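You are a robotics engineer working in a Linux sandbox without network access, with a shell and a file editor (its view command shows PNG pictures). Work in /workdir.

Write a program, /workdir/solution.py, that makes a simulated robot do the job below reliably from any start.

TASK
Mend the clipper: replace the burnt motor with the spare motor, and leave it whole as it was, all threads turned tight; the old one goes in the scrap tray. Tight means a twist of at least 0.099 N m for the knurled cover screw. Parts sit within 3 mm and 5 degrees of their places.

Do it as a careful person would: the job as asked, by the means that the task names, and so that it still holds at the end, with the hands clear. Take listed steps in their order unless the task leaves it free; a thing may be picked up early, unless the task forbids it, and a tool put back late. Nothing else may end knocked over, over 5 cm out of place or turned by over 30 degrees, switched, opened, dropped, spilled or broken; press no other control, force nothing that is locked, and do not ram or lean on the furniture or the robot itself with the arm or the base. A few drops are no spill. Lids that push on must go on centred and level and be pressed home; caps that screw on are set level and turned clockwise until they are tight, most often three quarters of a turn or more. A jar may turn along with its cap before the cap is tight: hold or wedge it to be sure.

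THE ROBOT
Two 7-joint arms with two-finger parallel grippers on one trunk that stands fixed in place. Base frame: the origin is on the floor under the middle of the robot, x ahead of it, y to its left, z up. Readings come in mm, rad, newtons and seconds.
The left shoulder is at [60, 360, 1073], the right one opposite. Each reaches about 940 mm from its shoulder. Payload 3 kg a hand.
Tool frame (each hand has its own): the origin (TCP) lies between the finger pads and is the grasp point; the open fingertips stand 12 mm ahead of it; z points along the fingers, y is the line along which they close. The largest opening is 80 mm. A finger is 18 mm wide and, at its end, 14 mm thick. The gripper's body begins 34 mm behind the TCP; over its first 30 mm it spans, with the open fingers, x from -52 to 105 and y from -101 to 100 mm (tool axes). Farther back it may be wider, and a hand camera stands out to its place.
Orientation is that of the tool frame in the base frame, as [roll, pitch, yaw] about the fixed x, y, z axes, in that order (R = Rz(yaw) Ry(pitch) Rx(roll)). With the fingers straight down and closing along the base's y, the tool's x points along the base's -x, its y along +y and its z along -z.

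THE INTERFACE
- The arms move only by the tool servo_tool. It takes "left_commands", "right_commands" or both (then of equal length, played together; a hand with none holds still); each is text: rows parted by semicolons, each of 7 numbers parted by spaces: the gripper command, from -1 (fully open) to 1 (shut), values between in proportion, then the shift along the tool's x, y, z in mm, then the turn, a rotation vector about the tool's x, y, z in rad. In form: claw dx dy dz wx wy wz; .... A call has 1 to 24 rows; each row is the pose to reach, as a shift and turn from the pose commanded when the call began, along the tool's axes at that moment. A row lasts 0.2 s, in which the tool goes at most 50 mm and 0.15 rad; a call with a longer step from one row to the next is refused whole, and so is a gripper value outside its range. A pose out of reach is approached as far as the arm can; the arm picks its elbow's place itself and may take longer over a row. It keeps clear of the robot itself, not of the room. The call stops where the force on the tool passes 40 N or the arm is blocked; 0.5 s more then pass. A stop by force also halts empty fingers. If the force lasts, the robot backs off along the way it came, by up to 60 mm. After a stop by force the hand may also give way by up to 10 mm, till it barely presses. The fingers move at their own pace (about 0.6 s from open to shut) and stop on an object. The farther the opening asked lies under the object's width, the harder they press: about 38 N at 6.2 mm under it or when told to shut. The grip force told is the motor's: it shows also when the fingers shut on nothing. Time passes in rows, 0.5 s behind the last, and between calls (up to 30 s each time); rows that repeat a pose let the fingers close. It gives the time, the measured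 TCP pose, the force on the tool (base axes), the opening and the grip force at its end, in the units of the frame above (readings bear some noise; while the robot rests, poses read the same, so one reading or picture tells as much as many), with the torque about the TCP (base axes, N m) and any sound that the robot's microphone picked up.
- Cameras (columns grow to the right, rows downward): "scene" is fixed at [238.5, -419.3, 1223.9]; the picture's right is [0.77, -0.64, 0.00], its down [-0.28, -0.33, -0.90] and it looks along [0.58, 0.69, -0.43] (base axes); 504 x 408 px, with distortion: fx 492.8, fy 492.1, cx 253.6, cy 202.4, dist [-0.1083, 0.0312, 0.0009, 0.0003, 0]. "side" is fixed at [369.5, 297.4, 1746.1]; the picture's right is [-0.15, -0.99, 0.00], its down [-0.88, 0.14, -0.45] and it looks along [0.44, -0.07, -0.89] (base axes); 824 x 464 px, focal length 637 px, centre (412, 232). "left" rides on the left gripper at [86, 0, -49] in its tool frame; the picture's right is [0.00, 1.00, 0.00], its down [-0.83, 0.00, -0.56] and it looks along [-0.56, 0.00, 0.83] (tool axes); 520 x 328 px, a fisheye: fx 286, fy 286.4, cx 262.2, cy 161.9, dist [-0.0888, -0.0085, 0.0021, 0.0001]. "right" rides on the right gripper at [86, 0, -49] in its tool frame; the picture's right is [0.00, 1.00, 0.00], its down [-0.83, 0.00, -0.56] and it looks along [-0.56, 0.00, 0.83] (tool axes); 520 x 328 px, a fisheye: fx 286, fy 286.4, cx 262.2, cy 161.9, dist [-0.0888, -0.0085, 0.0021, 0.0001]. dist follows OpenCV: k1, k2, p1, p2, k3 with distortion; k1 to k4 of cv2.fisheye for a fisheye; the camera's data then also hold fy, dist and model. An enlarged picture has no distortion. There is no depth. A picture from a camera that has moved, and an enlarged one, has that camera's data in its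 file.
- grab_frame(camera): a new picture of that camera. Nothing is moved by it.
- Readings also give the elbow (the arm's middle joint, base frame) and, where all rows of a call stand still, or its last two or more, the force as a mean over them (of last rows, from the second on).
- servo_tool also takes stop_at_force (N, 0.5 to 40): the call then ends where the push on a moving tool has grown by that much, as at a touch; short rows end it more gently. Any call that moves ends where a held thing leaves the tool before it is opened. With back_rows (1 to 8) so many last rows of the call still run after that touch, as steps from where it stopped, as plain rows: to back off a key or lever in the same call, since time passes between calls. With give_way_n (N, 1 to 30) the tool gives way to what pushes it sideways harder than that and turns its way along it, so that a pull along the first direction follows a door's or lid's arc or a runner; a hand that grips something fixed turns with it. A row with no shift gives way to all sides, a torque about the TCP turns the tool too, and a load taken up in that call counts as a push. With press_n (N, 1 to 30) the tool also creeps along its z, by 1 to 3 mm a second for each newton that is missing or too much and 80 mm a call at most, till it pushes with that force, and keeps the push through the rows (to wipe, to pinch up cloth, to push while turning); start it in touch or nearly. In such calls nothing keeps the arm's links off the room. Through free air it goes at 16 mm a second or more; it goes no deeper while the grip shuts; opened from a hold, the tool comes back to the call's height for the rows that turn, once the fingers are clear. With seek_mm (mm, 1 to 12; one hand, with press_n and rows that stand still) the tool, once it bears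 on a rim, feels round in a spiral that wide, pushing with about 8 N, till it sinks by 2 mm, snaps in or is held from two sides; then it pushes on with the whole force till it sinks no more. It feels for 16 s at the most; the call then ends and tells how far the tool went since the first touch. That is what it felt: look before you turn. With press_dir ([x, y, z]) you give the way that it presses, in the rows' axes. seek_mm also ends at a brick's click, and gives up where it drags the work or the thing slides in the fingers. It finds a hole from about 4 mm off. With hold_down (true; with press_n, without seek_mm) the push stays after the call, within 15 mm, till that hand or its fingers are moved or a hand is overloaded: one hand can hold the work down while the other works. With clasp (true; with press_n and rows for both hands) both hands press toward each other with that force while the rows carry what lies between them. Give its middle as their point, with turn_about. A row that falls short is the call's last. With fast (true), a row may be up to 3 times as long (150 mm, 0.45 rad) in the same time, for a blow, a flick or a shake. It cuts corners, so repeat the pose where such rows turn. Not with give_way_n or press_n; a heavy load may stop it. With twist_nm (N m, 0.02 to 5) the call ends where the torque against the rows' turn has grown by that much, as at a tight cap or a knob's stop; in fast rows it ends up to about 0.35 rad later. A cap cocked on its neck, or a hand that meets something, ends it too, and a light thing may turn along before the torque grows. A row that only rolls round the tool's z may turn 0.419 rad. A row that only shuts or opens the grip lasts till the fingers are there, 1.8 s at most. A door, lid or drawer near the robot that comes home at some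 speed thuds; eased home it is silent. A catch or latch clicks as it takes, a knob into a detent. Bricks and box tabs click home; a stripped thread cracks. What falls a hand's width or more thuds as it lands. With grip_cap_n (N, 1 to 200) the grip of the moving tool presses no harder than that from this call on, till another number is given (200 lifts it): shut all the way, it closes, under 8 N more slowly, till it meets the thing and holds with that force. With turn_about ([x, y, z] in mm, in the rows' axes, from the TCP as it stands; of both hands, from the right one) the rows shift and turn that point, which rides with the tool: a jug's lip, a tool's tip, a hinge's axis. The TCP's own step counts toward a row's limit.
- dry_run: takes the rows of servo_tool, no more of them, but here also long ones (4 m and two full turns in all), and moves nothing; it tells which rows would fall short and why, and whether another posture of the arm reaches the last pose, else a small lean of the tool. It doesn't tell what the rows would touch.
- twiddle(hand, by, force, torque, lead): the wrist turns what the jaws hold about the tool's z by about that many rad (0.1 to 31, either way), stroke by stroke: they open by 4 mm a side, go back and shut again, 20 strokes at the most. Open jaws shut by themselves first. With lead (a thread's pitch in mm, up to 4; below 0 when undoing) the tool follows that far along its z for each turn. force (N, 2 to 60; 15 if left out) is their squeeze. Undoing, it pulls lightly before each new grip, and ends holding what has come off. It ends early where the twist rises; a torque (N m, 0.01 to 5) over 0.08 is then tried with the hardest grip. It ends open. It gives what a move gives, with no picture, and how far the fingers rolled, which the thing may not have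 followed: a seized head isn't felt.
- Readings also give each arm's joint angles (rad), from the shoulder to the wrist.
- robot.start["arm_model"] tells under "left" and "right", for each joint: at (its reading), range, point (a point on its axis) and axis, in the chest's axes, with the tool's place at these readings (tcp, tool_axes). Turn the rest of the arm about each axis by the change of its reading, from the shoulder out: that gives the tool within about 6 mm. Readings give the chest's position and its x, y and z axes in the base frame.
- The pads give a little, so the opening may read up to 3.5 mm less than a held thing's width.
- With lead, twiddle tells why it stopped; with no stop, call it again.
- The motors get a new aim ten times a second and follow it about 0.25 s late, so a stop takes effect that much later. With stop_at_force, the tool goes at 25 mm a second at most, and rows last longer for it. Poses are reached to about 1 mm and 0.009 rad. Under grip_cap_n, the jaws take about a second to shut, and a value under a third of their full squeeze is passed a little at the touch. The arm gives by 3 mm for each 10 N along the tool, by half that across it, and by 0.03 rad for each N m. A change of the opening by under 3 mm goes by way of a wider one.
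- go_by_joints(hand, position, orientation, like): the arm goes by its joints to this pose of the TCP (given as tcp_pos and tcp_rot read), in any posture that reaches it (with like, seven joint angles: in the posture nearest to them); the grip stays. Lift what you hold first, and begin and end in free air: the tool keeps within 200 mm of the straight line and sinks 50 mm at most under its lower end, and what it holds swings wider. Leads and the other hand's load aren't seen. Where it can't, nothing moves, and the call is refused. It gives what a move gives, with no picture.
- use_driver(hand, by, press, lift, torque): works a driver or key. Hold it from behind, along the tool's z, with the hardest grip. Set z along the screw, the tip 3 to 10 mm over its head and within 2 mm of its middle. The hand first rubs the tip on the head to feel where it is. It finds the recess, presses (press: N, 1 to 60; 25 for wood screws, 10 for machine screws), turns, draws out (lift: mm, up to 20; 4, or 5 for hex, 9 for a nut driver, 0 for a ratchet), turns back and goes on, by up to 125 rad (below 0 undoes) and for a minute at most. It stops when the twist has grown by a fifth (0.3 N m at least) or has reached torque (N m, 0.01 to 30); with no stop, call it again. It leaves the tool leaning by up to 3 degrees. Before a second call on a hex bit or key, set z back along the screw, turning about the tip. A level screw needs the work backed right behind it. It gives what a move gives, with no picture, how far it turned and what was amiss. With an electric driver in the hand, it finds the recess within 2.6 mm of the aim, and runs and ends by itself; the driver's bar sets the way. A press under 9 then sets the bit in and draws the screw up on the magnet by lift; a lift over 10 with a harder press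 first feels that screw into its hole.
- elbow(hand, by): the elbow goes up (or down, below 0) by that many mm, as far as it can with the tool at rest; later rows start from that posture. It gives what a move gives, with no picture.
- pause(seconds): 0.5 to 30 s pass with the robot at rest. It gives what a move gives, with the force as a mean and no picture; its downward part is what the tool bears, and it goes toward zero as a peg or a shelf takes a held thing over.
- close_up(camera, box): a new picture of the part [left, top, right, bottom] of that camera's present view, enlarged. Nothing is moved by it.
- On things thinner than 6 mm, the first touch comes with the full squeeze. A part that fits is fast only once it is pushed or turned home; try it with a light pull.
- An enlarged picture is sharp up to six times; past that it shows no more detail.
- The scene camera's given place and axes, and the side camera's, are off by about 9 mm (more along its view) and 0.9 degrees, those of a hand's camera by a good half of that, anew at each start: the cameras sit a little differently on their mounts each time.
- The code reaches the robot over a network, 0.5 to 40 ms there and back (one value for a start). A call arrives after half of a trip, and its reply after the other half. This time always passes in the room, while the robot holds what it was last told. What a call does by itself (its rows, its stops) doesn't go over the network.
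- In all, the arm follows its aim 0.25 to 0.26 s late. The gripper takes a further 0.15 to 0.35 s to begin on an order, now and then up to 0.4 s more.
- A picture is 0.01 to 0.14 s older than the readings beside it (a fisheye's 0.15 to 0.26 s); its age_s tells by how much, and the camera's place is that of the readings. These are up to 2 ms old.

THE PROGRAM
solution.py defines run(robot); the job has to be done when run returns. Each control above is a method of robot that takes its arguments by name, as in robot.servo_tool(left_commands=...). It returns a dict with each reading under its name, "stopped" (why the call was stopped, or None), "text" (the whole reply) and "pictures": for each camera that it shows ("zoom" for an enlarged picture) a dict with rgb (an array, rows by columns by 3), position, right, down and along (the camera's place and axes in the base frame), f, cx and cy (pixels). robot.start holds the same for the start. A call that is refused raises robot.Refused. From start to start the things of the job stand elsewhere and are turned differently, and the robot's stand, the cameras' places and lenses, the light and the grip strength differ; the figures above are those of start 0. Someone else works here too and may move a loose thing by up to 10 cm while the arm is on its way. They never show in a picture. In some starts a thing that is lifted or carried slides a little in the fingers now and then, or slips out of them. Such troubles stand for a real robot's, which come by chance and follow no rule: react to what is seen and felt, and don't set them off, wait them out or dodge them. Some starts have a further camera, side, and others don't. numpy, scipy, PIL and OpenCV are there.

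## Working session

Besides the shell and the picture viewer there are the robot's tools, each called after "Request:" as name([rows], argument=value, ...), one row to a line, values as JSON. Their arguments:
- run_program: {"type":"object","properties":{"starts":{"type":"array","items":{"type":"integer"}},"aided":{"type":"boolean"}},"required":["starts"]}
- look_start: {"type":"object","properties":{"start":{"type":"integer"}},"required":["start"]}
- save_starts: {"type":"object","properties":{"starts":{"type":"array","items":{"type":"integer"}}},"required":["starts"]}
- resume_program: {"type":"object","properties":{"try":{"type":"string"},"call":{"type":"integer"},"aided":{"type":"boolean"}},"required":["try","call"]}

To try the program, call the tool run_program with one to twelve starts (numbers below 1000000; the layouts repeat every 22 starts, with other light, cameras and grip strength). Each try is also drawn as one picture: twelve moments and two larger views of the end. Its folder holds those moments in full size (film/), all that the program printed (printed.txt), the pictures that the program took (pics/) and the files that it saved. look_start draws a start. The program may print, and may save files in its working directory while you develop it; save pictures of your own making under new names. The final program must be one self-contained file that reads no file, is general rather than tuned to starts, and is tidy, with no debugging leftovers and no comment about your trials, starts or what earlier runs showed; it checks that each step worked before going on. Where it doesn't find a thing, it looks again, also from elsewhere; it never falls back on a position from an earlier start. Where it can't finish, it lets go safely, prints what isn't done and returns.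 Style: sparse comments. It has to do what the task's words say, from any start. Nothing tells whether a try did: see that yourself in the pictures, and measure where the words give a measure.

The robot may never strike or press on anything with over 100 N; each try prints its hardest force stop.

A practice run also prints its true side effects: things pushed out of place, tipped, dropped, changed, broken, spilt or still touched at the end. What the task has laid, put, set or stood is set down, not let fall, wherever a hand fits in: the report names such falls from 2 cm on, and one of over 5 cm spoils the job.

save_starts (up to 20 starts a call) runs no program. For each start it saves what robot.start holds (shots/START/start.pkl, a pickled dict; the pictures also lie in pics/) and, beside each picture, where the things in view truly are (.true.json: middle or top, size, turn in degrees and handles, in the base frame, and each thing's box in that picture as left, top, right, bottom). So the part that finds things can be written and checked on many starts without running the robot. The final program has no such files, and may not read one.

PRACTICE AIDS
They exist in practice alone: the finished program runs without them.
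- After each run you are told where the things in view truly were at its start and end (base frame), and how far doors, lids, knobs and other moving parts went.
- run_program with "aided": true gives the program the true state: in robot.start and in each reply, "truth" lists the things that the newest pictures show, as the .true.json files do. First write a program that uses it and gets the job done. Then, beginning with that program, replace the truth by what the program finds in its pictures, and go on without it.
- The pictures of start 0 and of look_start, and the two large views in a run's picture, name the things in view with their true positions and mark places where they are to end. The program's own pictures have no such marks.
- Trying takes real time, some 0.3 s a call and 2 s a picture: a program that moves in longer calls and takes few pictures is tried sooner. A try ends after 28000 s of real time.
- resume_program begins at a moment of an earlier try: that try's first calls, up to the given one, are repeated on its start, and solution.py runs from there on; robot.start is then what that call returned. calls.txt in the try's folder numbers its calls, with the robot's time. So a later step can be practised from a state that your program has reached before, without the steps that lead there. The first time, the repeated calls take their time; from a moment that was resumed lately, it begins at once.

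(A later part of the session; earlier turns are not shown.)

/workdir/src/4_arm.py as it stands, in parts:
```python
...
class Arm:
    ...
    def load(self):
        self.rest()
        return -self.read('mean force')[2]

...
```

View /workdir/start0/pics/000_side.png

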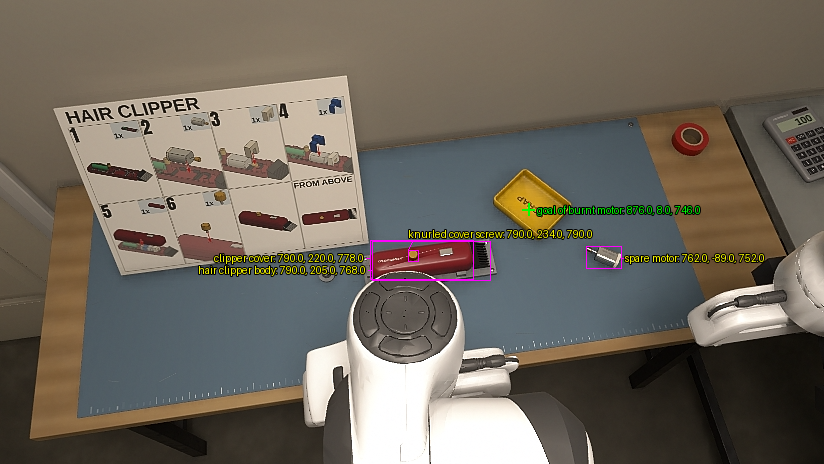

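```bash
cd /workdir; cat src/x_gather.py; ls runs; for r in 010 011 015 016 017 019; do echo "=== $r"; ls runs/${r}_start0 | head -20; done; cat shots/0/pics/000_side.true.json | head -c 3000
```

```text
import pickle
def run(robot):
    L, R = Arm(robot, 'left'), Arm(robot, 'right')
    shots = []
    def shot(tag, arm, p=None, half=None):
        v = arm.photo(p, half); shots.append((tag, v.pic, v.tool, arm.width, arm.offsets[-1])); return v
    def go(arm, T):
        if not arm.reaches(T): print('unreachable', arm.side, T[:3,3].round(), arm.spare_reach(T), arm.split(T)[2]); return False
        why = arm.go(T, 40)
        if why: print('stop', why, T[:3,3])
        return True
    truth = {}
    def note(r):
        for t in r.get('truth', []):
            if 'centre' in t: truth[t['name']] = t
    note(robot.start)
    go(R, tool((450, -420, 1060), 0))
    go(L, tool((480, 260, 1040), 0)); shot('survey', L)
    note(robot.grab_frame(camera='left'))
    go(L, tool((480, -60, 1040), 0)); shot('survey', L)
    note(robot.grab_frame(camera='left'))
    S = np.array(truth['knurled cover screw']['centre']) + [0, 0, 6]
    P = S + [0, -27, -2]
    go(L, aimed_at(P, 0, 0, 250)); shot('wide', L, P - [0, 0, 20], 135); shot('cal', L, P, 55)
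    shot('stand', L, S + [10, 146, -45], 60)
    for yaw, pitch, d in ((60, 0, 140), (0, -20, 170), (-90, 22, 140), (-90, -10, 210), (-160, 0, 160)):
        if go(L, aimed_at(P, yaw * DEG, pitch * DEG, d)): shot('cal', L, P, 55)
    go(L, aimed_at(P, 0, 0, 250))
    Q = S + [10, 146, -42]
    for yaw, pitch, d in ((0, 0, 200), (30, -10, 220)):
        if go(L, aimed_at(Q, yaw * DEG, pitch * DEG, d)): shot('stand', L, Q, 45)
    go(L, aimed_at(P, 0, 0, 250))
    for name, half in (('spare motor', 45), ('scrap tray', 85)):
        Q = np.array(truth[name]['centre'])
        for yaw, pitch, d in ((0, 0, 220), (-60, -12, 230)):
            if go(L, aimed_at(Q, yaw * DEG, pitch * DEG, d)): shot(name, L, Q, half)
    go(L, tool((450, 420, 1060), 0))
    for T in (tool((500, -250, 1000), 0.6), aimed_at(P, 60 * DEG, -12 * DEG, 300), aimed_at(P, 0, -12 * DEG, 260), aimed_at(P, 110 * DEG, -5 * DEG, 280)):
        if go(R, T): shot('rcal', R, P, 55); shot('rwide', R, P - [0, 0, 20], 135)
    Q = np.array(truth['spare motor']['centre'])
    if go(R, aimed_at(Q, 20 * DEG, -10 * DEG, 200)): shot('rspare', R, Q, 45)
    pickle.dump((shots, truth), open('shots.pkl', 'wb'))
002_start0
003_start0
004_start0
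005_start0
006_start0
007_start0
008_start0
009_start0
010_start0
011_start0
012_start0
013_start0
014_start0
015_start0
016_start0
017_start0
018_start0
019_start0
020_start0
021_start0
022_start10
022_start14
022_start17
022_start8
023_start0
024_start0
=== 010
calls.txt
film
film.png
pics
printed.txt
solution.py
=== 011
calls.txt
film
film.png
pics
printed.txt
solution.py
=== 015
calls.txt
film
film.png
pics
printed.txt
solution.py
=== 016
calls.txt
film
film.png
pics
printed.txt
solution.py
=== 017
calls.txt
film
film.png
pics
printed.txt
solution.py
=== 019
calls.txt
film
film.png
pics
printed.txt
solution.py
{"time_s": 0.0, "things": [{"name": "spare motor", "centre": [762.0, -89.0, 752.0], "size": [56.0, 27.0, 20.0], "yaw": 55.0, "tilt": 0, "foot_top_z": [742.0, 762.0], "box": [586, 246, 621, 268]}, {"name": "clipper cover", "centre": [790.0, 220.0, 778.0], "size": [170.0, 46.0, 30.0], "yaw": -90.0, "tilt": 0, "foot_top_z": [763.0, 792.0], "box": [370, 240, 473, 279]}, {"name": "knurled cover screw", "centre": [790.0, 234.0, 790.0], "size": [16.0, 16.0, 21.0], "yaw": -90.0, "tilt": 0, "foot_top_z": [780.0, 801.0], "box": [408, 250, 418, 261]}, {"name": "scrap tray", "top": [876.0, 8.0, 746.0], "size": [100.0, 80.0], "yaw": 37.0}, {"name": "hair clipper body", "centre": [790.0, 205.0, 768.0], "size": [199.0, 46.0, 36.0], "yaw": -90.0, "tilt": 0, "foot_top_z": [750.0, 786.0], "box": [372, 241, 490, 280]}]}
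```

```bash
cd /workdir; for r in 015 016 017 019; do echo "=== $r"; sed -n '/^def run/,$p' runs/${r}_start0/solution.py | head -90; done; echo; cat base.py | head -120
```

```text
=== 015
def run(robot):
    L = Arm(robot, 'left'); pics = fixed(0); L.grip = 1
    Y = np.pi/2
    def st(tag):
        print(f"{tag:8s} p={L.p} e={L.p-L.cp} F={L.r.get('left_mean force')} M={L.r['left_moment']} w={L.width} {L.r['stopped'] or ''}", L.r.get('sound', ''))
    def out(tw):
        p0 = L.cp.copy()
        L.move(p0, down(Y+tw), hold=2); st('twist')
        for i in range(7):
            L.by([0,0,.7], hold=2); st('up')
            if L.p[2] - p0[2] > 3.5: break
        L.move(L.cp + [0,0,2], down(Y), hold=3); st('untw')
        if L.r['left_mean force'][2] < -1.3: raise SystemExit
    def carry(dest, zd, w):
        L.by([0,0,45], step=10, hold=3); st('high')
        r = zoom_hand(L, L.p+[0,0,-8], 30); save_pose(L); ptruth(r, 'spare motor', 'clipper cover', 'knurled cover screw')
        L.move([*dest, 830]); L.move([*dest, zd + 6]); 
        L.move([*dest, zd - 6], step=3, stop_at_force=3); st('down')
        L.jaw(w + 14); L.by([0,0,60])
    def grip(c, z, w):
        L.grip = 1 - (w + 12) / 40
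        L.move([c[0], c[1], 830], down(Y)); L.fine([c[0], c[1], 800], down(Y))
        L.move([c[0], c[1], z], step=5, stop_at_force=5); st('at')
        if L.r['stopped']: L.by([0,0,.4])
        L.jaw(0); st('shut')
        zoom_hand(L, L.p+[0,0,-8], 30); save_pose(L)
    out(0.04); carry([700, 120], 766, 35)
    grip([790.5, 172.3], 777, 26); out(0.0); carry([700, 60], 765, 26)
    L.grip = -1
    look(L, [790,195,765], Y, 150, 42, tilt=0.4)
    look(L, [790,195,765], 0, 150, 42)
    grip([790.5, 205.3], 772, 27); out(0.0); carry([770, 60], 763, 27)
    L.grip = -1
    r = look(L, [790,200,760], Y, 150, 42, tilt=0.5); ptruth(r)
    look(L, [790,200,760], Y, 150, 42)
    look(L, [790,200,760], 0, 150, 42)
    look(L, [790,200,760], -Y, 150, 42)
    look(L, [790,205,760], -Y, 250, 120, tilt=0.5)
    zoom_fixed(robot, pics, 'scene', [790,195,765], 45)
    for P in ([700,120,758], [700,60,754], [770,55,752]):
        look(L, P, -Y/2, 160, 28); look(L, P, 0, 160, 28); look(L, P, Y, 160, 28)
        zoom_fixed(robot, pics, 'scene', P, 35)
=== 016
def run(robot):
    L = Arm(robot, 'left'); pics = fixed(0); L.grip = -1
    Y = np.pi/2
    def st(tag):
        print(f"{tag:8s} p={L.p} e={L.p-L.cp} F={L.r.get('left_mean force')} M={L.r['left_moment']} w={L.width} {(L.r['stopped'] or '')[:30]}", {k:v for k,v in L.r.items() if 'sound' in k or 'heard' in k} or '')
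    def tr(*names):
        r = zoom_fixed(robot, pics, 'scene', [790,195,765], 70)
        for n in names + ('hair clipper body',):
            t = truth(r, n)
            if t: print('      ', *t.values())
    def grip(c, z, w):
        L.grip = 1 - (w + 12) / 40
        L.move([c[0], c[1], 830], down(Y)); L.fine([c[0], c[1], z+15], down(Y))
        L.fine([c[0], c[1], z], step=5); st('at')
        L.jaw(0); st('shut')
        L.by([0,0,830-z])
    def probe(c, z, offs):
        L.move([c[0], c[1], 830], down(Y))
        for o in offs:
            L.fine([c[0]+o[0], c[1]+o[1], z+11], down(Y))
            L.move([L.cp[0], L.cp[1], z-4], step=2, stop_at_force=3); st(f'{o}')
    grip([771, 58.5], 763.5, 27)
    probe([790.2, 205.6], 775.5, [(0,2.5), (0,1.5), (0,-1.5), (0,-2.5), (2,0), (0,0)])
    L.jaw(38); L.by([0,0,50]); tr('burnt motor')
    grip([700, 58.3], 765, 26)
    probe([790.2, 172.6], 777, [(0,2.5), (0,1.5), (0,-1.5), (0,-2.5), (2,0), (0,0)])
    L.jaw(38); L.by([0,0,50]); tr('burnt motor', 'drive yoke')
    grip([700, 120], 767, 35)
    probe([790.2, 205.6], 779, [(0,3), (0,-3), (2,0), (0,0)])
    L.by([0,0,-2], hold=3); st('press'); print(L.r['text'][-200:])
    L.by([0,0,-1], hold=3); st('press')
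    L.by([0,0,6], hold=4); st('pull')
    L.by([0,0,-3], hold=3); st('back')
    L.jaw(47); L.by([0,0,50]); tr('burnt motor', 'drive yoke', 'motor clamp')
=== 017
def run(robot):
    L = Arm(robot, 'left'); pics = fixed(0); L.grip = -1
    Y = np.pi/2
    def st(tag):
        print(f"{tag:8s} p={L.p} e={L.p-L.cp} F={L.r.get('left_mean force')} M={L.r['left_moment']} w={L.width} g={L.r['left_gripper_force']} {(L.r['stopped'] or '')[:130]}", {k:v for k,v in L.r.items() if 'sound' in k or 'heard' in k} or '')
    def tr(*names):
        r = zoom_fixed(robot, pics, 'scene', [790,225,775], 70)
        for n in names + ('hair clipper body',):
            t = truth(r, n)
            if t: print('      ', *t.values())
    def grip(c, z, w, Y=Y):
        L.grip = 1 - (w + 12) / 40
        L.move([c[0], c[1], 830], down(Y)); L.fine([c[0], c[1], z+15], down(Y))
        L.fine([c[0], c[1], z], step=5); st('at')
        L.jaw(0); st('shut')
        L.by([0,0,830-z])
    def probe(c, z, offs, h=11, Y=Y):
        L.move([c[0], c[1], 830], down(Y))
        for o in offs:
            L.fine([c[0]+o[0], c[1]+o[1], z+h], down(Y), tries=2)
            L.move([L.cp[0], L.cp[1], z-4], step=2, stop_at_force=3); st(f'{o}')
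    grip([690.3, 259.5], 760.6, 46)
    probe([790, 220.4], 781.3, [(0,3), (0,-3), (0,1.5), (2,0), (0,0)], 14)
    L.jaw(60); L.by([0,0,50]); tr('clipper cover')
    L.move([790,234,850], down(0))
    grip([800, 380], 772.5, 16, 0)
    A, B = np.radians([-20, 100])
    L.move([790,234,850], down(B))
    probe([790, 234.4], 808.5, [(0,3), (0,-2), (0,1), (0,0)], 10, B)
    tr('knurled cover screw')
    lead = 0.7; w = (B - A); t0 = time.time(); n = 5
    for k in range(15):
        dz = lead / 3
        rows = [[.7,0,0,0,0,0,0]] + [[.7,0,0,dz*i/n,0,0,w*i/n] for i in range(1,n+1)]
        rows += [[.4,0,0,dz,0,0,w]] + [[.4,0,0,dz,0,0,w*(1-i/n)] for i in range(1,n+1)]
        L.rows(rows)
        if k % 3 == 2: st('stroke'); tr('knurled cover screw')
    L.grip = .4
=== 019
def run(robot):
    L = Arm(robot, 'left'); pics = fixed(0); L.grip = .4
    def st(tag):
        print(f"{tag:8s} p={L.p} yaw={L.r['left_tcp_rot'][2]} F={L.f} M={L.r['left_moment']} w={L.width} g={L.r['left_gripper_force']} {(L.r['stopped'] or '')[:130]}", L.r.get('heard', ''))
    def tr(*names):
        r = zoom_fixed(robot, pics, 'scene', [790,225,775], 70)
        for n in names:
            t = truth(r, n)
            if t: print('      ', *t.values())
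    L.jaw(24); tr('knurled cover screw', 'hair clipper body')
    L.fine([789.5, 233.5, 804.5], down(1.6))
    L.jaw(0); st('shut')
    for i in range(5):
        L.rows([[1,0,0,0,0,0,.05],[1,0,0,0,0,0,.1]]); st('step'); tr('knurled cover screw')
    L.rows([[1,0,0,0,0,0,.05*i] for i in range(1,9)], twist_nm=0.14); st('twist'); tr('knurled cover screw')
    L.jaw(24); L.fine([789.5, 233.5, 804.5], down(1.6))
    t = time.time()
    L.twiddle(by=1.0, force=30, torque=0.15, lead=0.7); L.show('tw'); tr('knurled cover screw', 'hair clipper body'); print(time.time()-t)
    L.twiddle(by=1.0, force=30, torque=0.25, lead=0.7); L.show('tw'); tr('knurled cover screw', 'hair clipper body')

import time, numpy as np
from scipy.spatial.transform import Rotation as Rot
np.set_printoptions(precision=2, suppress=True, linewidth=150)
DOWN = np.diag([-1., 1., -1.])
def down(yaw):
    return Rot.from_euler('z', yaw).as_matrix() @ DOWN
class Arm:
    def __init__(s, robot, side, grip=None):
        s.robot, s.side = robot, side
        s.r = robot.start
        if side + '_tcp_pos' not in s.r: s.r = robot.pause(seconds=0.5)
        s.grip = grip if grip is not None else (1.0 if s.r[side+'_gripper_force'] > 3 else 1 - s.width / 40)
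        s.grip = max(-1, s.grip)
        s.sync()
    def sync(s): s.cp, s.cR = s.p, s.R
    @property
    def p(s): return np.array(s.r[s.side + '_tcp_pos'], float)
    @property
    def R(s): return Rot.from_euler('xyz', s.r[s.side + '_tcp_rot']).as_matrix()
    @property
    def width(s): return s.r[s.side + '_gripper_width']
    @property
    def f(s): return np.array(s.r[s.side + '_ft_force'])
    def show(s, tag=''):
        r = s.r; k = s.side
        extra = {a: b for a, b in r.items() if not a.startswith(('left', 'right', 'chest', 'text', 'truth', 'pictures', 'time_s', 'stopped', 'arm_model'))}
        print(f"{tag:8s} t={r['time_s']} p={s.p} e={s.p-s.cp} rot={r[k+'_tcp_rot']} F={s.f} M={r[k+'_moment']} w={s.width} g={r[k+'_gripper_force']} stop={r['stopped']} {extra or ''}")
    def rows(s, rows, **kw):
        t = time.time()
        txt = '; '.join(' '.join(f'{v:.4f}' for v in row) for row in rows)
        s.r = s.robot.servo_tool(**{s.side + '_commands': txt}, **kw)
        s.dt = time.time() - t
        if s.r['stopped'] or 'press_n' in kw or 'give_way_n' in kw: s.sync()
        else:
            s.cp = s.cp + s.cR @ np.array(rows[-1][1:4]); s.cR = s.cR @ Rot.from_rotvec(rows[-1][4:7]).as_matrix()
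        return s.r
    def move(s, p, R=None, step=30., hold=1, **kw):
        R0, p0 = s.cR, s.cp
        R = R0 if R is None else R
        d = R0.T @ (np.array(p, float) - p0); w = Rot.from_matrix(R0.T @ R).as_rotvec()
        n = int(max(1, np.ceil(np.linalg.norm(d) / step), np.ceil(np.linalg.norm(w) / 0.13)))
        if n + hold > 24:
            s.move(p0 + R0 @ d / 2, R0 @ Rot.from_rotvec(w / 2).as_matrix(), step, 0, **kw)
            if s.r['stopped']: return s.r
            return s.move(p, R, step, hold, **kw)
        return s.rows([[s.grip, *(d * min(1, i / n)), *(w * min(1, i / n))] for i in range(1, n + 1 + hold)], **kw)
    def fine(s, p, R=None, tol=0.45, tries=6, **kw):
        p = np.array(p, float); R = s.cR if R is None else R
        s.move(p + np.clip(s.cp - s.p, -3, 3) * 0.5, R, **kw)
        for i in range(tries):
            e = p - s.p; w = Rot.from_matrix(R @ s.R.T).as_rotvec()
            if np.hypot(*e[:2]) < tol and abs(e[2]) < 2 * tol and np.linalg.norm(w) < 0.006: break
            g = 1 if np.linalg.norm(e) > 1.5 else 0.7
            s.move(s.cp + g * e, Rot.from_rotvec(0.7 * w).as_matrix() @ s.cR, hold=0)
    def by(s, d, **kw): return s.move(s.cp + np.array(d, float), **kw)
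    def wait(s, t=0.5): s.r = s.robot.pause(seconds=t)
    def jaw(s, width, **kw):
        s.grip = float(np.clip(1 - width / 40, -1, 1))
        return s.rows([[s.grip, 0, 0, 0, 0, 0, 0]] * 2, **kw)
    def twiddle(s, **kw):
        s.r = s.robot.twiddle(hand=s.side, **kw); s.sync()
def truth(r, name):
    for t in r.get('truth', []):
        if t['name'] == name: return t
def ptruth(r, *skip):
    for t in r.get('truth', []):
        if t['name'] not in ('leaflet','scrap tray','insulating tape')+skip: print('   T', *t.values())
def project(pic, P):
    import cv2
    Rc = np.array([pic['right'], pic['down'], pic['along']], float)
    X = (np.atleast_2d(P) - np.array(pic['position'])) @ Rc.T
    x = X[:, :2] / X[:, 2:]
    if pic.get('model') == 'fisheye':
        r = np.hypot(*x.T); th = np.arctan(r); k = pic['dist']
        x = x * (th * (1 + k[0]*th**2 + k[1]*th**4 + k[2]*th**6 + k[3]*th**8) / np.maximum(r, 1e-9))[:, None]
    elif pic.get('model') == 'radial':
        r2 = (x**2).sum(1); k = pic['dist']; x = x * (1 + k[0]*r2 + k[1]*r2**2)[:, None]
    return x * [pic['f'], pic.get('fy', pic['f'])] + [pic['cx'], pic['cy']]
import pickle
def fixed(start): return pickle.load(open(f'/workdir/shots/{start}/start.pkl', 'rb'))['pictures']
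def zoom_fixed(robot, pics, cam, P, half=60):
    pic = pics[cam]; u = project(pic, P)[0]
    h = half * pic['f'] / np.linalg.norm(np.array(P) - pic['position'])
    return robot.close_up(camera=cam, box=[float(u[0]-h), float(u[1]-h*.7), float(u[0]+h), float(u[1]+h*.7)])
def zoom_hand(arm, P, half=40):
    R, p = arm.R, arm.p
    pic = dict(position=p + R @ [86, 0, -49], right=R @ [0, 1, 0], down=R @ [-.8272, 0, -.562], along=R @ [-.562, 0, .8272], f=286, cx=262.2, cy=161.9, dist=[-0.0888, -0.0085, 0.0021, 0.0001], model='fisheye')
    u = project(pic, P)[0]; h = half * 286 / np.linalg.norm(np.array(P) - pic['position'])
    h = min(h, 160); u = np.clip(u, h, [520-h, 328-h])
    return arm.robot.close_up(camera=arm.side, box=[float(u[0]-h), float(u[1]-h), float(u[0]+h), float(u[1]+h)])
def look(arm, P, yaw, dist=130, half=45, tilt=0., box=None):
    """put the hand camera so that P is on its axis at dist"""
    R = down(yaw) @ Rot.from_euler('y', tilt).as_matrix()
    p = np.array(P, float) - R @ (np.array([86, 0, -49]) + dist * np.array([-.562, 0, .8272]))
    arm.move(p, R, hold=2)
    if arm.r['stopped']: arm.show('look!')
    r = zoom_hand(arm, P, half)
    save_pose(arm)
    return r
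N = [0]
def save_pose(arm):
    print('pose', N[0], arm.p.tolist(), arm.r[arm.side + '_tcp_rot']); N[0] += 1
```

```bash
cd /workdir; cat > /tmp/l.py <<'E'
import json,glob
for n in range(20):
    T={}
    for f in glob.glob(f'shots/{n}/pics/*.true.json'):
        for t in json.load(open(f))['things']: T[t['name']]=t
    g=lambda k:(T[k].get('centre') or T[k].get('top'))[:2]+[T[k].get('yaw')] if k in T else None
    print(n,'body',g('hair clipper body'),'spare',g('spare motor'),'tray',g('scrap tray'),[k for k in T if k not in('hair clipper body','spare motor','scrap tray','clipper cover','knurled cover screw')], len(glob.glob(f'shots/{n}/pics/*.png')))
E
python3 /tmp/l.py; cat runs/015_start0/printed.txt | tail -60
```

```text
0 body [790.0, 205.0, -90.0] spare [762.0, -89.0, 55.0] tray [876.0, 8.0, 37.0] [] 4
1 body [790.0, 155.0, -90.0] spare [702.0, -48.0, -44.0] tray [750.0, -175.0, -90.0] ['leaflet'] 4
2 body [690.0, 105.0, -90.0] spare [754.0, -106.0, 39.0] tray [637.0, -168.0, 33.0] ['insulating tape', 'leaflet'] 4
3 body [740.0, 55.0, -90.0] spare [770.0, -101.0, 162.0] tray [787.0, -212.0, -173.0] [] 4
4 body [690.0, 105.0, -90.0] spare [782.0, 45.0, 5.0] tray [644.0, -102.0, -26.0] ['leaflet'] 4
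5 body [690.0, 105.0, -90.0] spare [805.0, 10.0, 121.0] tray [602.0, -99.0, -173.0] ['leaflet'] 4
6 body [790.0, 155.0, -90.0] spare [836.0, -51.0, -61.0] tray [750.0, -175.0, -90.0] [] 4
7 body [790.0, 105.0, -90.0] spare [671.0, 52.0, 66.0] tray [750.0, -225.0, -90.0] ['leaflet'] 4
8 body [790.0, 105.0, -90.0] spare [847.0, -69.0, -131.0] tray [707.0, -67.0, -85.0] [] 4
9 body [790.0, 105.0, -90.0] spare [661.0, 41.0, -111.0] tray [750.0, -225.0, -90.0] ['leaflet'] 4
10 body [690.0, 105.0, -90.0] spare [563.0, 87.0, -107.0] tray [650.0, -225.0, -90.0] ['leaflet'] 4
11 body [690.0, 105.0, -90.0] spare [758.0, -29.0, 112.0] tray [639.0, -84.0, 34.0] ['leaflet', 'insulating tape'] 4
12 body [790.0, 205.0, -90.0] spare [801.0, -19.0, -58.0] tray [702.0, -9.0, 95.0] [] 4
13 body [690.0, 55.0, -90.0] spare [731.0, -176.0, 165.0] tray [650.0, -275.0, -90.0] ['leaflet'] 4
14 body [690.0, 105.0, -90.0] spare [790.0, -56.0, -118.0] tray [650.0, -225.0, -90.0] ['leaflet', 'insulating tape'] 4
15 body None spare [830.0, 25.0, -84.0] tray [743.0, -120.0, -117.0] [] 4
16 body [590.0, 105.0, -90.0] spare [693.0, 62.0, -6.0] tray [550.0, -225.0, -90.0] ['leaflet'] 4
17 body [840.0, 205.0, -90.0] spare [730.0, 33.0, 174.0] tray [854.0, -3.0, -162.0] [] 4
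18 body [740.0, 105.0, -90.0] spare [821.0, -38.0, 90.0] tray [676.0, -124.0, 177.0] ['insulating tape'] 4
19 body [790.0, 155.0, -90.0] spare [847.0, 9.0, 68.0] tray [750.0, -175.0, -90.0] [] 4
at       p=[791.3 172.4 776.6] e=[ 0.8  0.1 -0.4] F=None M=[-0.01, -0.01, 0.01] w=38.2  
shut     p=[791.1 172.4 776.7] e=[ 0.6  0.1 -0.3] F=[-0.9, 0.21, 0.35] M=[0.05, 0.0, -0.02] w=25.3  
pose 1 [791.1, 172.4, 776.7] [-3.14, 0.005, -1.571]
twist    p=[791.  172.4 776.7] e=[ 0.5  0.1 -0.3] F=[-1.46, 0.43, 1.92] M=[0.01, 0.03, -0.03] w=25.3  
up       p=[791.  172.4 776.7] e=[ 0.5  0.1 -1. ] F=[-0.2, 0.0, 0.21] M=[-0.02, 0.01, 0.01] w=25.3  
up       p=[790.8 172.3 777.4] e=[ 0.3  0.  -1. ] F=[-0.3, 0.26, -0.08] M=[0.01, -0.02, -0.02] w=25.3  
up       p=[790.8 172.5 778.8] e=[ 0.3  0.2 -0.3] F=[0.12, 0.21, 0.08] M=[0.0, -0.01, -0.02] w=25.3  
up       p=[791.1 172.3 779.9] e=[0.6 0.  0.1] F=[-0.11, -0.03, -0.09] M=[0.0, -0.03, -0.03] w=25.3  
up       p=[791.  172.3 779.8] e=[ 0.5  0.  -0.7] F=[0.09, 0.24, -0.19] M=[0.0, -0.01, 0.01] w=25.3  
up       p=[790.7 172.5 780.5] e=[ 0.2  0.2 -0.7] F=[0.08, -0.22, 0.09] M=[-0.02, -0.02, 0.01] w=25.3  
up       p=[791.  172.5 781.6] e=[ 0.5  0.2 -0.3] F=[-0.12, -0.02, -0.09] M=[-0.01, 0.01, 0.02] w=25.3  
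untw     p=[790.9 172.5 783.6] e=[ 0.4  0.2 -0.3] F=[-0.29, 0.04, -0.27] M=[-0.02, 0.01, -0.02] w=25.3  
high     p=[791.2 172.  829.5] e=[ 0.7 -0.3  0.6] F=[0.15, -0.05, -0.11] M=[0.0, -0.01, 0.02] w=25.3  
pose 2 [791.2, 172.0, 829.5] [-3.138, 0.003, -1.571]
   T drive yoke [791.0, 172.0, 819.0] [12.0, 26.0, 24.0] -90.0 0 [807.0, 831.0]
   T motor clamp [700.0, 120.0, 758.0] [14.0, 35.0, 32.0] -90.0 0 [742.0, 773.0]
   T burnt motor [791.0, 196.0, 764.0] [56.0, 27.0, 20.0] -89.0 0 [754.0, 774.0]
   T hair clipper body [791.0, 205.0, 768.0] [199.0, 46.0, 36.0] -90.0 0 [750.0, 786.0]
down     p=[700.2  58.4 764.7] e=[0. 0. 0.] F=None M=[0.01, 0.03, 0.01] w=25.3 stopped in row 4 (left hand): the force on the tool changed by as much as was asked; the commanded pose now lies on the row's line, as far along as the tool got 
pose 3 [789.1, 226.2, 833.3] [-3.14, -0.399, -1.572]
pose 4 [791.3, 195.9, 840.4] [3.141, -0.002, 3.14]
at       p=[789.6 206.8 775.5] e=[0. 0. 0.] F=None M=[-0.01, 0.02, -0.01] w=38.6 stopped in row 7 (left hand): the force on the tool changed by as much as was asked; the commanded pose now lies on the row's line, as far along as the tool got 
shut     p=[789.6 206.8 775.5] e=[ 0.   0.  -0.4] F=[-0.1, -0.17, 0.32] M=[0.0, -0.03, -0.02] w=25.6  
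pose 5 [789.6, 206.8, 775.5] [3.138, 0.0, -1.568]
twist    p=[789.  207.3 775.5] e=[-0.6  0.5 -0.4] F=[0.21, -0.28, 0.18] M=[-0.03, 0.0, 0.01] w=25.6  
up       p=[789.  207.3 776.2] e=[-0.6  0.5 -0.4] F=[0.04, 0.02, -0.22] M=[0.0, 0.02, 0.02] w=25.6  
up       p=[789.5 206.7 777.1] e=[-0.1 -0.1 -0.2] F=[-0.15, -0.26, -0.36] M=[-0.01, 0.0, -0.01] w=25.6  
up       p=[789.6 206.6 778.6] e=[ 0.  -0.2  0.6] F=[0.08, -0.26, -0.25] M=[0.04, 0.01, -0.03] w=25.6  
up       p=[789.6 206.6 778.5] e=[ 0.  -0.2 -0.2] F=[-0.03, -0.16, -0.51] M=[0.03, 0.03, -0.05] w=25.6  
up       p=[789.6 206.6 778.5] e=[ 0.  -0.2 -0.9] F=[0.09, -0.13, -0.41] M=[0.02, 0.01, 0.01] w=25.6  
up       p=[789.6 207.6 780.1] e=[ 0.   0.8 -0. ] F=[-0.07, 0.04, -0.15] M=[-0.02, 0.06, -0.01] w=25.6  
untw     p=[789.5 207.3 781.9] e=[-0.1  0.5 -0.2] F=[0.01, 0.12, -0.61] M=[0.0, 0.0, -0.02] w=25.6  
high     p=[790.2 207.1 828.2] e=[0.6 0.3 1.1] F=[0.1, -0.11, -0.23] M=[0.04, 0.02, 0.0] w=25.6  
pose 6 [790.2, 207.1, 828.2] [3.138, 0.0, -1.568]
   T drive yoke [700.0, 58.0, 754.0] [12.0, 26.0, 24.0] -90.0 0 [742.0, 766.0]
   T motor clamp [700.0, 120.0, 758.0] [14.0, 35.0, 32.0] -90.0 0 [742.0, 773.0]
   T burnt motor [790.0, 196.0, 817.0] [56.0, 27.0, 20.0] -89.0 0 [807.0, 827.0]
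   T hair clipper body [790.0, 206.0, 768.0] [199.0, 46.0, 36.0] -90.0 0 [750.0, 786.0]
down     p=[771.2  60.3 764.2] e=[0. 0. 0.] F=None M=[-0.02, -0.02, -0.01] w=25.8 stopped in row 4 (left hand): the force on the tool changed by as much as was asked; the commanded pose now lies on the row's line, as far along as the tool got 
pose 7 [787.3, 235.4, 823.2] [3.14, -0.501, -1.569]
   T spare motor [762.0, -89.0, 752.0] [56.0, 27.0, 20.0] 55.0 0 [742.0, 762.0]
   T drive yoke [700.0, 58.0, 754.0] [12.0, 26.0, 24.0] -90.0 0 [742.0, 766.0]
   T clipper cover [690.0, 259.0, 757.0] [170.0, 46.0, 30.0] -90.0 0 [742.0, 771.0]
   T motor clamp [700.0, 120.0, 758.0] [14.0, 35.0, 32.0] -90.0 0 [742.0, 773.0]
   T knurled cover screw [800.0, 380.0, 758.0] [16.0, 16.0, 21.0] -64.0 0 [748.0, 769.0]
   T burnt motor [771.0, 49.0, 752.0] [56.0, 27.0, 20.0] -90.0 0 [742.0, 762.0]
   T hair clipper body [790.0, 206.0, 768.0] [199.0, 46.0, 36.0] -90.0 0 [750.0, 786.0]
pose 8 [788.0, 200.5, 835.0] [3.14, 0.0, -1.562]
pose 9 [790.1, 199.7, 835.9] [3.14, -0.002, -3.138]
pose 10 [788.5, 197.7, 835.3] [-3.14, -0.003, 1.572]
pose 11 [788.6, 176.7, 925.0] [3.141, -0.501, 1.574]
pose 12 [695.7, 121.3, 839.6] [3.14, -0.003, 2.365]
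pose 13 [694.8, 119.3, 840.4] [3.14, 0.002, -3.136]
pose 14 [698.6, 115.1, 841.3] [3.141, 0.0, -1.567]
pose 15 [696.5, 61.9, 837.2] [-3.14, -0.003, 2.36]
pose 16 [695.0, 60.0, 836.9] [3.14, -0.002, -3.14]
pose 17 [699.7, 56.4, 838.0] [-3.141, -0.002, -1.566]
pose 18 [765.8, 56.8, 835.2] [3.14, -0.005, 2.36]
pose 19 [763.9, 54.5, 835.3] [3.138, -0.002, -3.138]
pose 20 [769.1, 49.2, 835.1] [3.142, -0.002, -1.569]
```

```bash
cd /workdir; cat runs/019_start0/printed.txt | cut -c1-420 | tail -22; grep -v '^ ' runs/016_start0/printed.txt | cut -c1-200 | tail -14; tail -3 runs/019_start0/calls.txt | cut -c1-300; nproc; free -g | head -2; df -h /workdir | tail -1
```

```text
       knurled cover screw [790.0, 232.0, 790.0] [16.0, 16.0, 21.0] 25.0 0 [780.0, 801.0]
       hair clipper body [790.0, 204.0, 768.0] [199.0, 46.0, 36.0] -90.0 0 [750.0, 786.0]
shut     p=[789.2 232.7 804. ] yaw=-1.541 F=[0.7 0.1 0.6] M=[0.04, 0.05, 0.03] w=14.9 g=37.8  
step     p=[789.2 232.3 804.5] yaw=-1.639 F=[ 1.9  0.8 -1.2] M=[0.1, -0.11, 0.03] w=14.9 g=38.4  
       knurled cover screw [789.0, 232.0, 791.0] [16.0, 16.0, 21.0] 20.0 0 [780.0, 802.0]
step     p=[789.2 233.2 804.9] yaw=-1.74 F=[ 1.6  0.1 -0.6] M=[-0.01, -0.02, 0.05] w=14.5 g=38.3  
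       knurled cover screw [789.0, 232.0, 791.0] [16.0, 16.0, 21.0] 19.0 1 [781.0, 802.0]
step     p=[789.7 233.  804.8] yaw=-1.838 F=[ 0.4  0.8 -0.3] M=[-0.05, 0.01, 0.11] w=14.5 g=38.1  
       knurled cover screw [790.0, 232.0, 791.0] [16.0, 16.0, 21.0] 18.0 1 [781.0, 802.0]
step     p=[789.8 233.3 805. ] yaw=-1.937 F=[0.  0.5 0.3] M=[0.05, -0.02, 0.11] w=14.5 g=38.2  
       knurled cover screw [790.0, 232.0, 791.0] [16.0, 16.0, 21.0] 13.0 1 [781.0, 802.0]
step     p=[789.9 233.  804.6] yaw=-2.037 F=[1.4 1.2 0.2] M=[-0.07, 0.01, 0.05] w=14.5 g=37.9  
       knurled cover screw [790.0, 232.0, 791.0] [16.0, 16.0, 21.0] 10.0 1 [780.0, 801.0]
twist    p=[790.1 232.7 804.2] yaw=-2.04 F=[ 0.5  0.3 -0.1] M=[0.03, 0.01, -0.07] w=14.5 g=38.5 stopped in row 2 (left hand): the torque grew by the amount asked; the commanded pose is now the measured one 
       knurled cover screw [790.0, 232.0, 790.0] [16.0, 16.0, 21.0] 9.0 0 [780.0, 801.0]
tw       t=665.4 p=[789.9 233.1 805.8] e=[0. 0. 0.] rot=[-3.142, 0.002, -1.747] F=[-0.8 -0.1  0.1] M=[0.0, 0.01, 0.02] w=24.7 g=0.0 stop=the twist at the wrist rose to the torque asked for {'fingers rolled': 0.035, 'strokes': 2}
       knurled cover screw [790.0, 232.0, 790.0] [16.0, 16.0, 21.0] 9.0 0 [780.0, 801.0]
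       hair clipper body [790.0, 204.0, 768.0] [199.0, 46.0, 36.0] -90.0 0 [750.0, 786.0]
18.166774034500122
tw       t=673.6 p=[791.1 232.7 805.7] e=[0. 0. 0.] rot=[-3.141, 0.005, -2.744] F=[-0.3 -0.3 -0.2] M=[0.01, -0.02, -0.01] w=24.1 g=0.0 stop=None {'fingers rolled': 0.995, 'strokes': 1}
       knurled cover screw [790.0, 232.0, 790.0] [16.0, 16.0, 21.0] 7.0 0 [780.0, 801.0]
       hair clipper body [790.0, 204.0, 768.0] [199.0, 46.0, 36.0] -90.0 0 [750.0, 786.0]
at       p=[700.  119.6 766.6] e=[-0.2   0.75  0.3 ] F=None M=[-0.03, -0.03, 0.0] w=47.5  
shut     p=[699.9 119.6 766.4] e=[-0.3   0.75  0.1 ] F=[-0.14, 0.15, -0.26] M=[0.0, -0.02, -0.02] w=34.1  
(0, 3)   p=[790.  208.3 784.2] e=[0. 0. 0.] F=None M=[0.04, -0.02, -0.01] w=34.1 stopped in row 6 (left hand):  
(0, -3)  p=[792.1 202.7 784.1] e=[0. 0. 0.] F=None M=[0.01, 0.0, -0.03] w=34.1 stopped in row 5 (left hand):  
(2, 0)   p=[793.1 205.6 778.4] e=[0. 0. 0.] F=None M=[-0.05, -0.01, 0.03] w=34.1 stopped in row 9 (left hand):  
(0, 0)   p=[790.3 205.2 778.3] e=[0. 0. 0.] F=None M=[-0.06, -0.01, 0.04] w=34.1 stopped in row 8 (left hand):  {'heard': 'snap'}
press    p=[790.5 205.1 778.3] e=[ 0.2 -0.1  2. ] F=[-1.67, 0.34, 3.71] M=[-0.02, -0.02, 0.02] w=34.1  
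elbow: [114.6, -326.7, 1396.1]
left joints allow a turn about the tool's z of: [5.76, -0.524]
chest position: [-0.1, 0.0, 1073.0]
chest axes: [[1.0, 0.0, 0.0001], [0.0, 1.0, 0.0], [-0.0001, 0.0, 1.0]]
press    p=[790.4 205.1 778.3] e=[ 0.1 -0.1  3. ] F=[-0.45, -0.24, 4.6] M=[-0.05, -0.01, 0.02] w=34.1  
pull     p=[789.8 205.1 781.5] e=[-0.5 -0.1  0.2] F=[1.56, -0.18, -2.08] M=[-0.01, -0.06, 0.05] w=34.1  
back     p=[789.6 205.1 778.3] e=[-0.7 -0.1  0. ] F=[2.21, -1.83, -1.25] M=[-0.05, -0.05, 0.09] w=34.1  
529 665.4 s close_up
530 673.6 s twiddle
531 673.6 s close_up
2
               total        used        free      shared  buff/cache   available
Mem:               3           0           3           0           0           3
/dev/vda        252G  1.7G   80G   3% /
```

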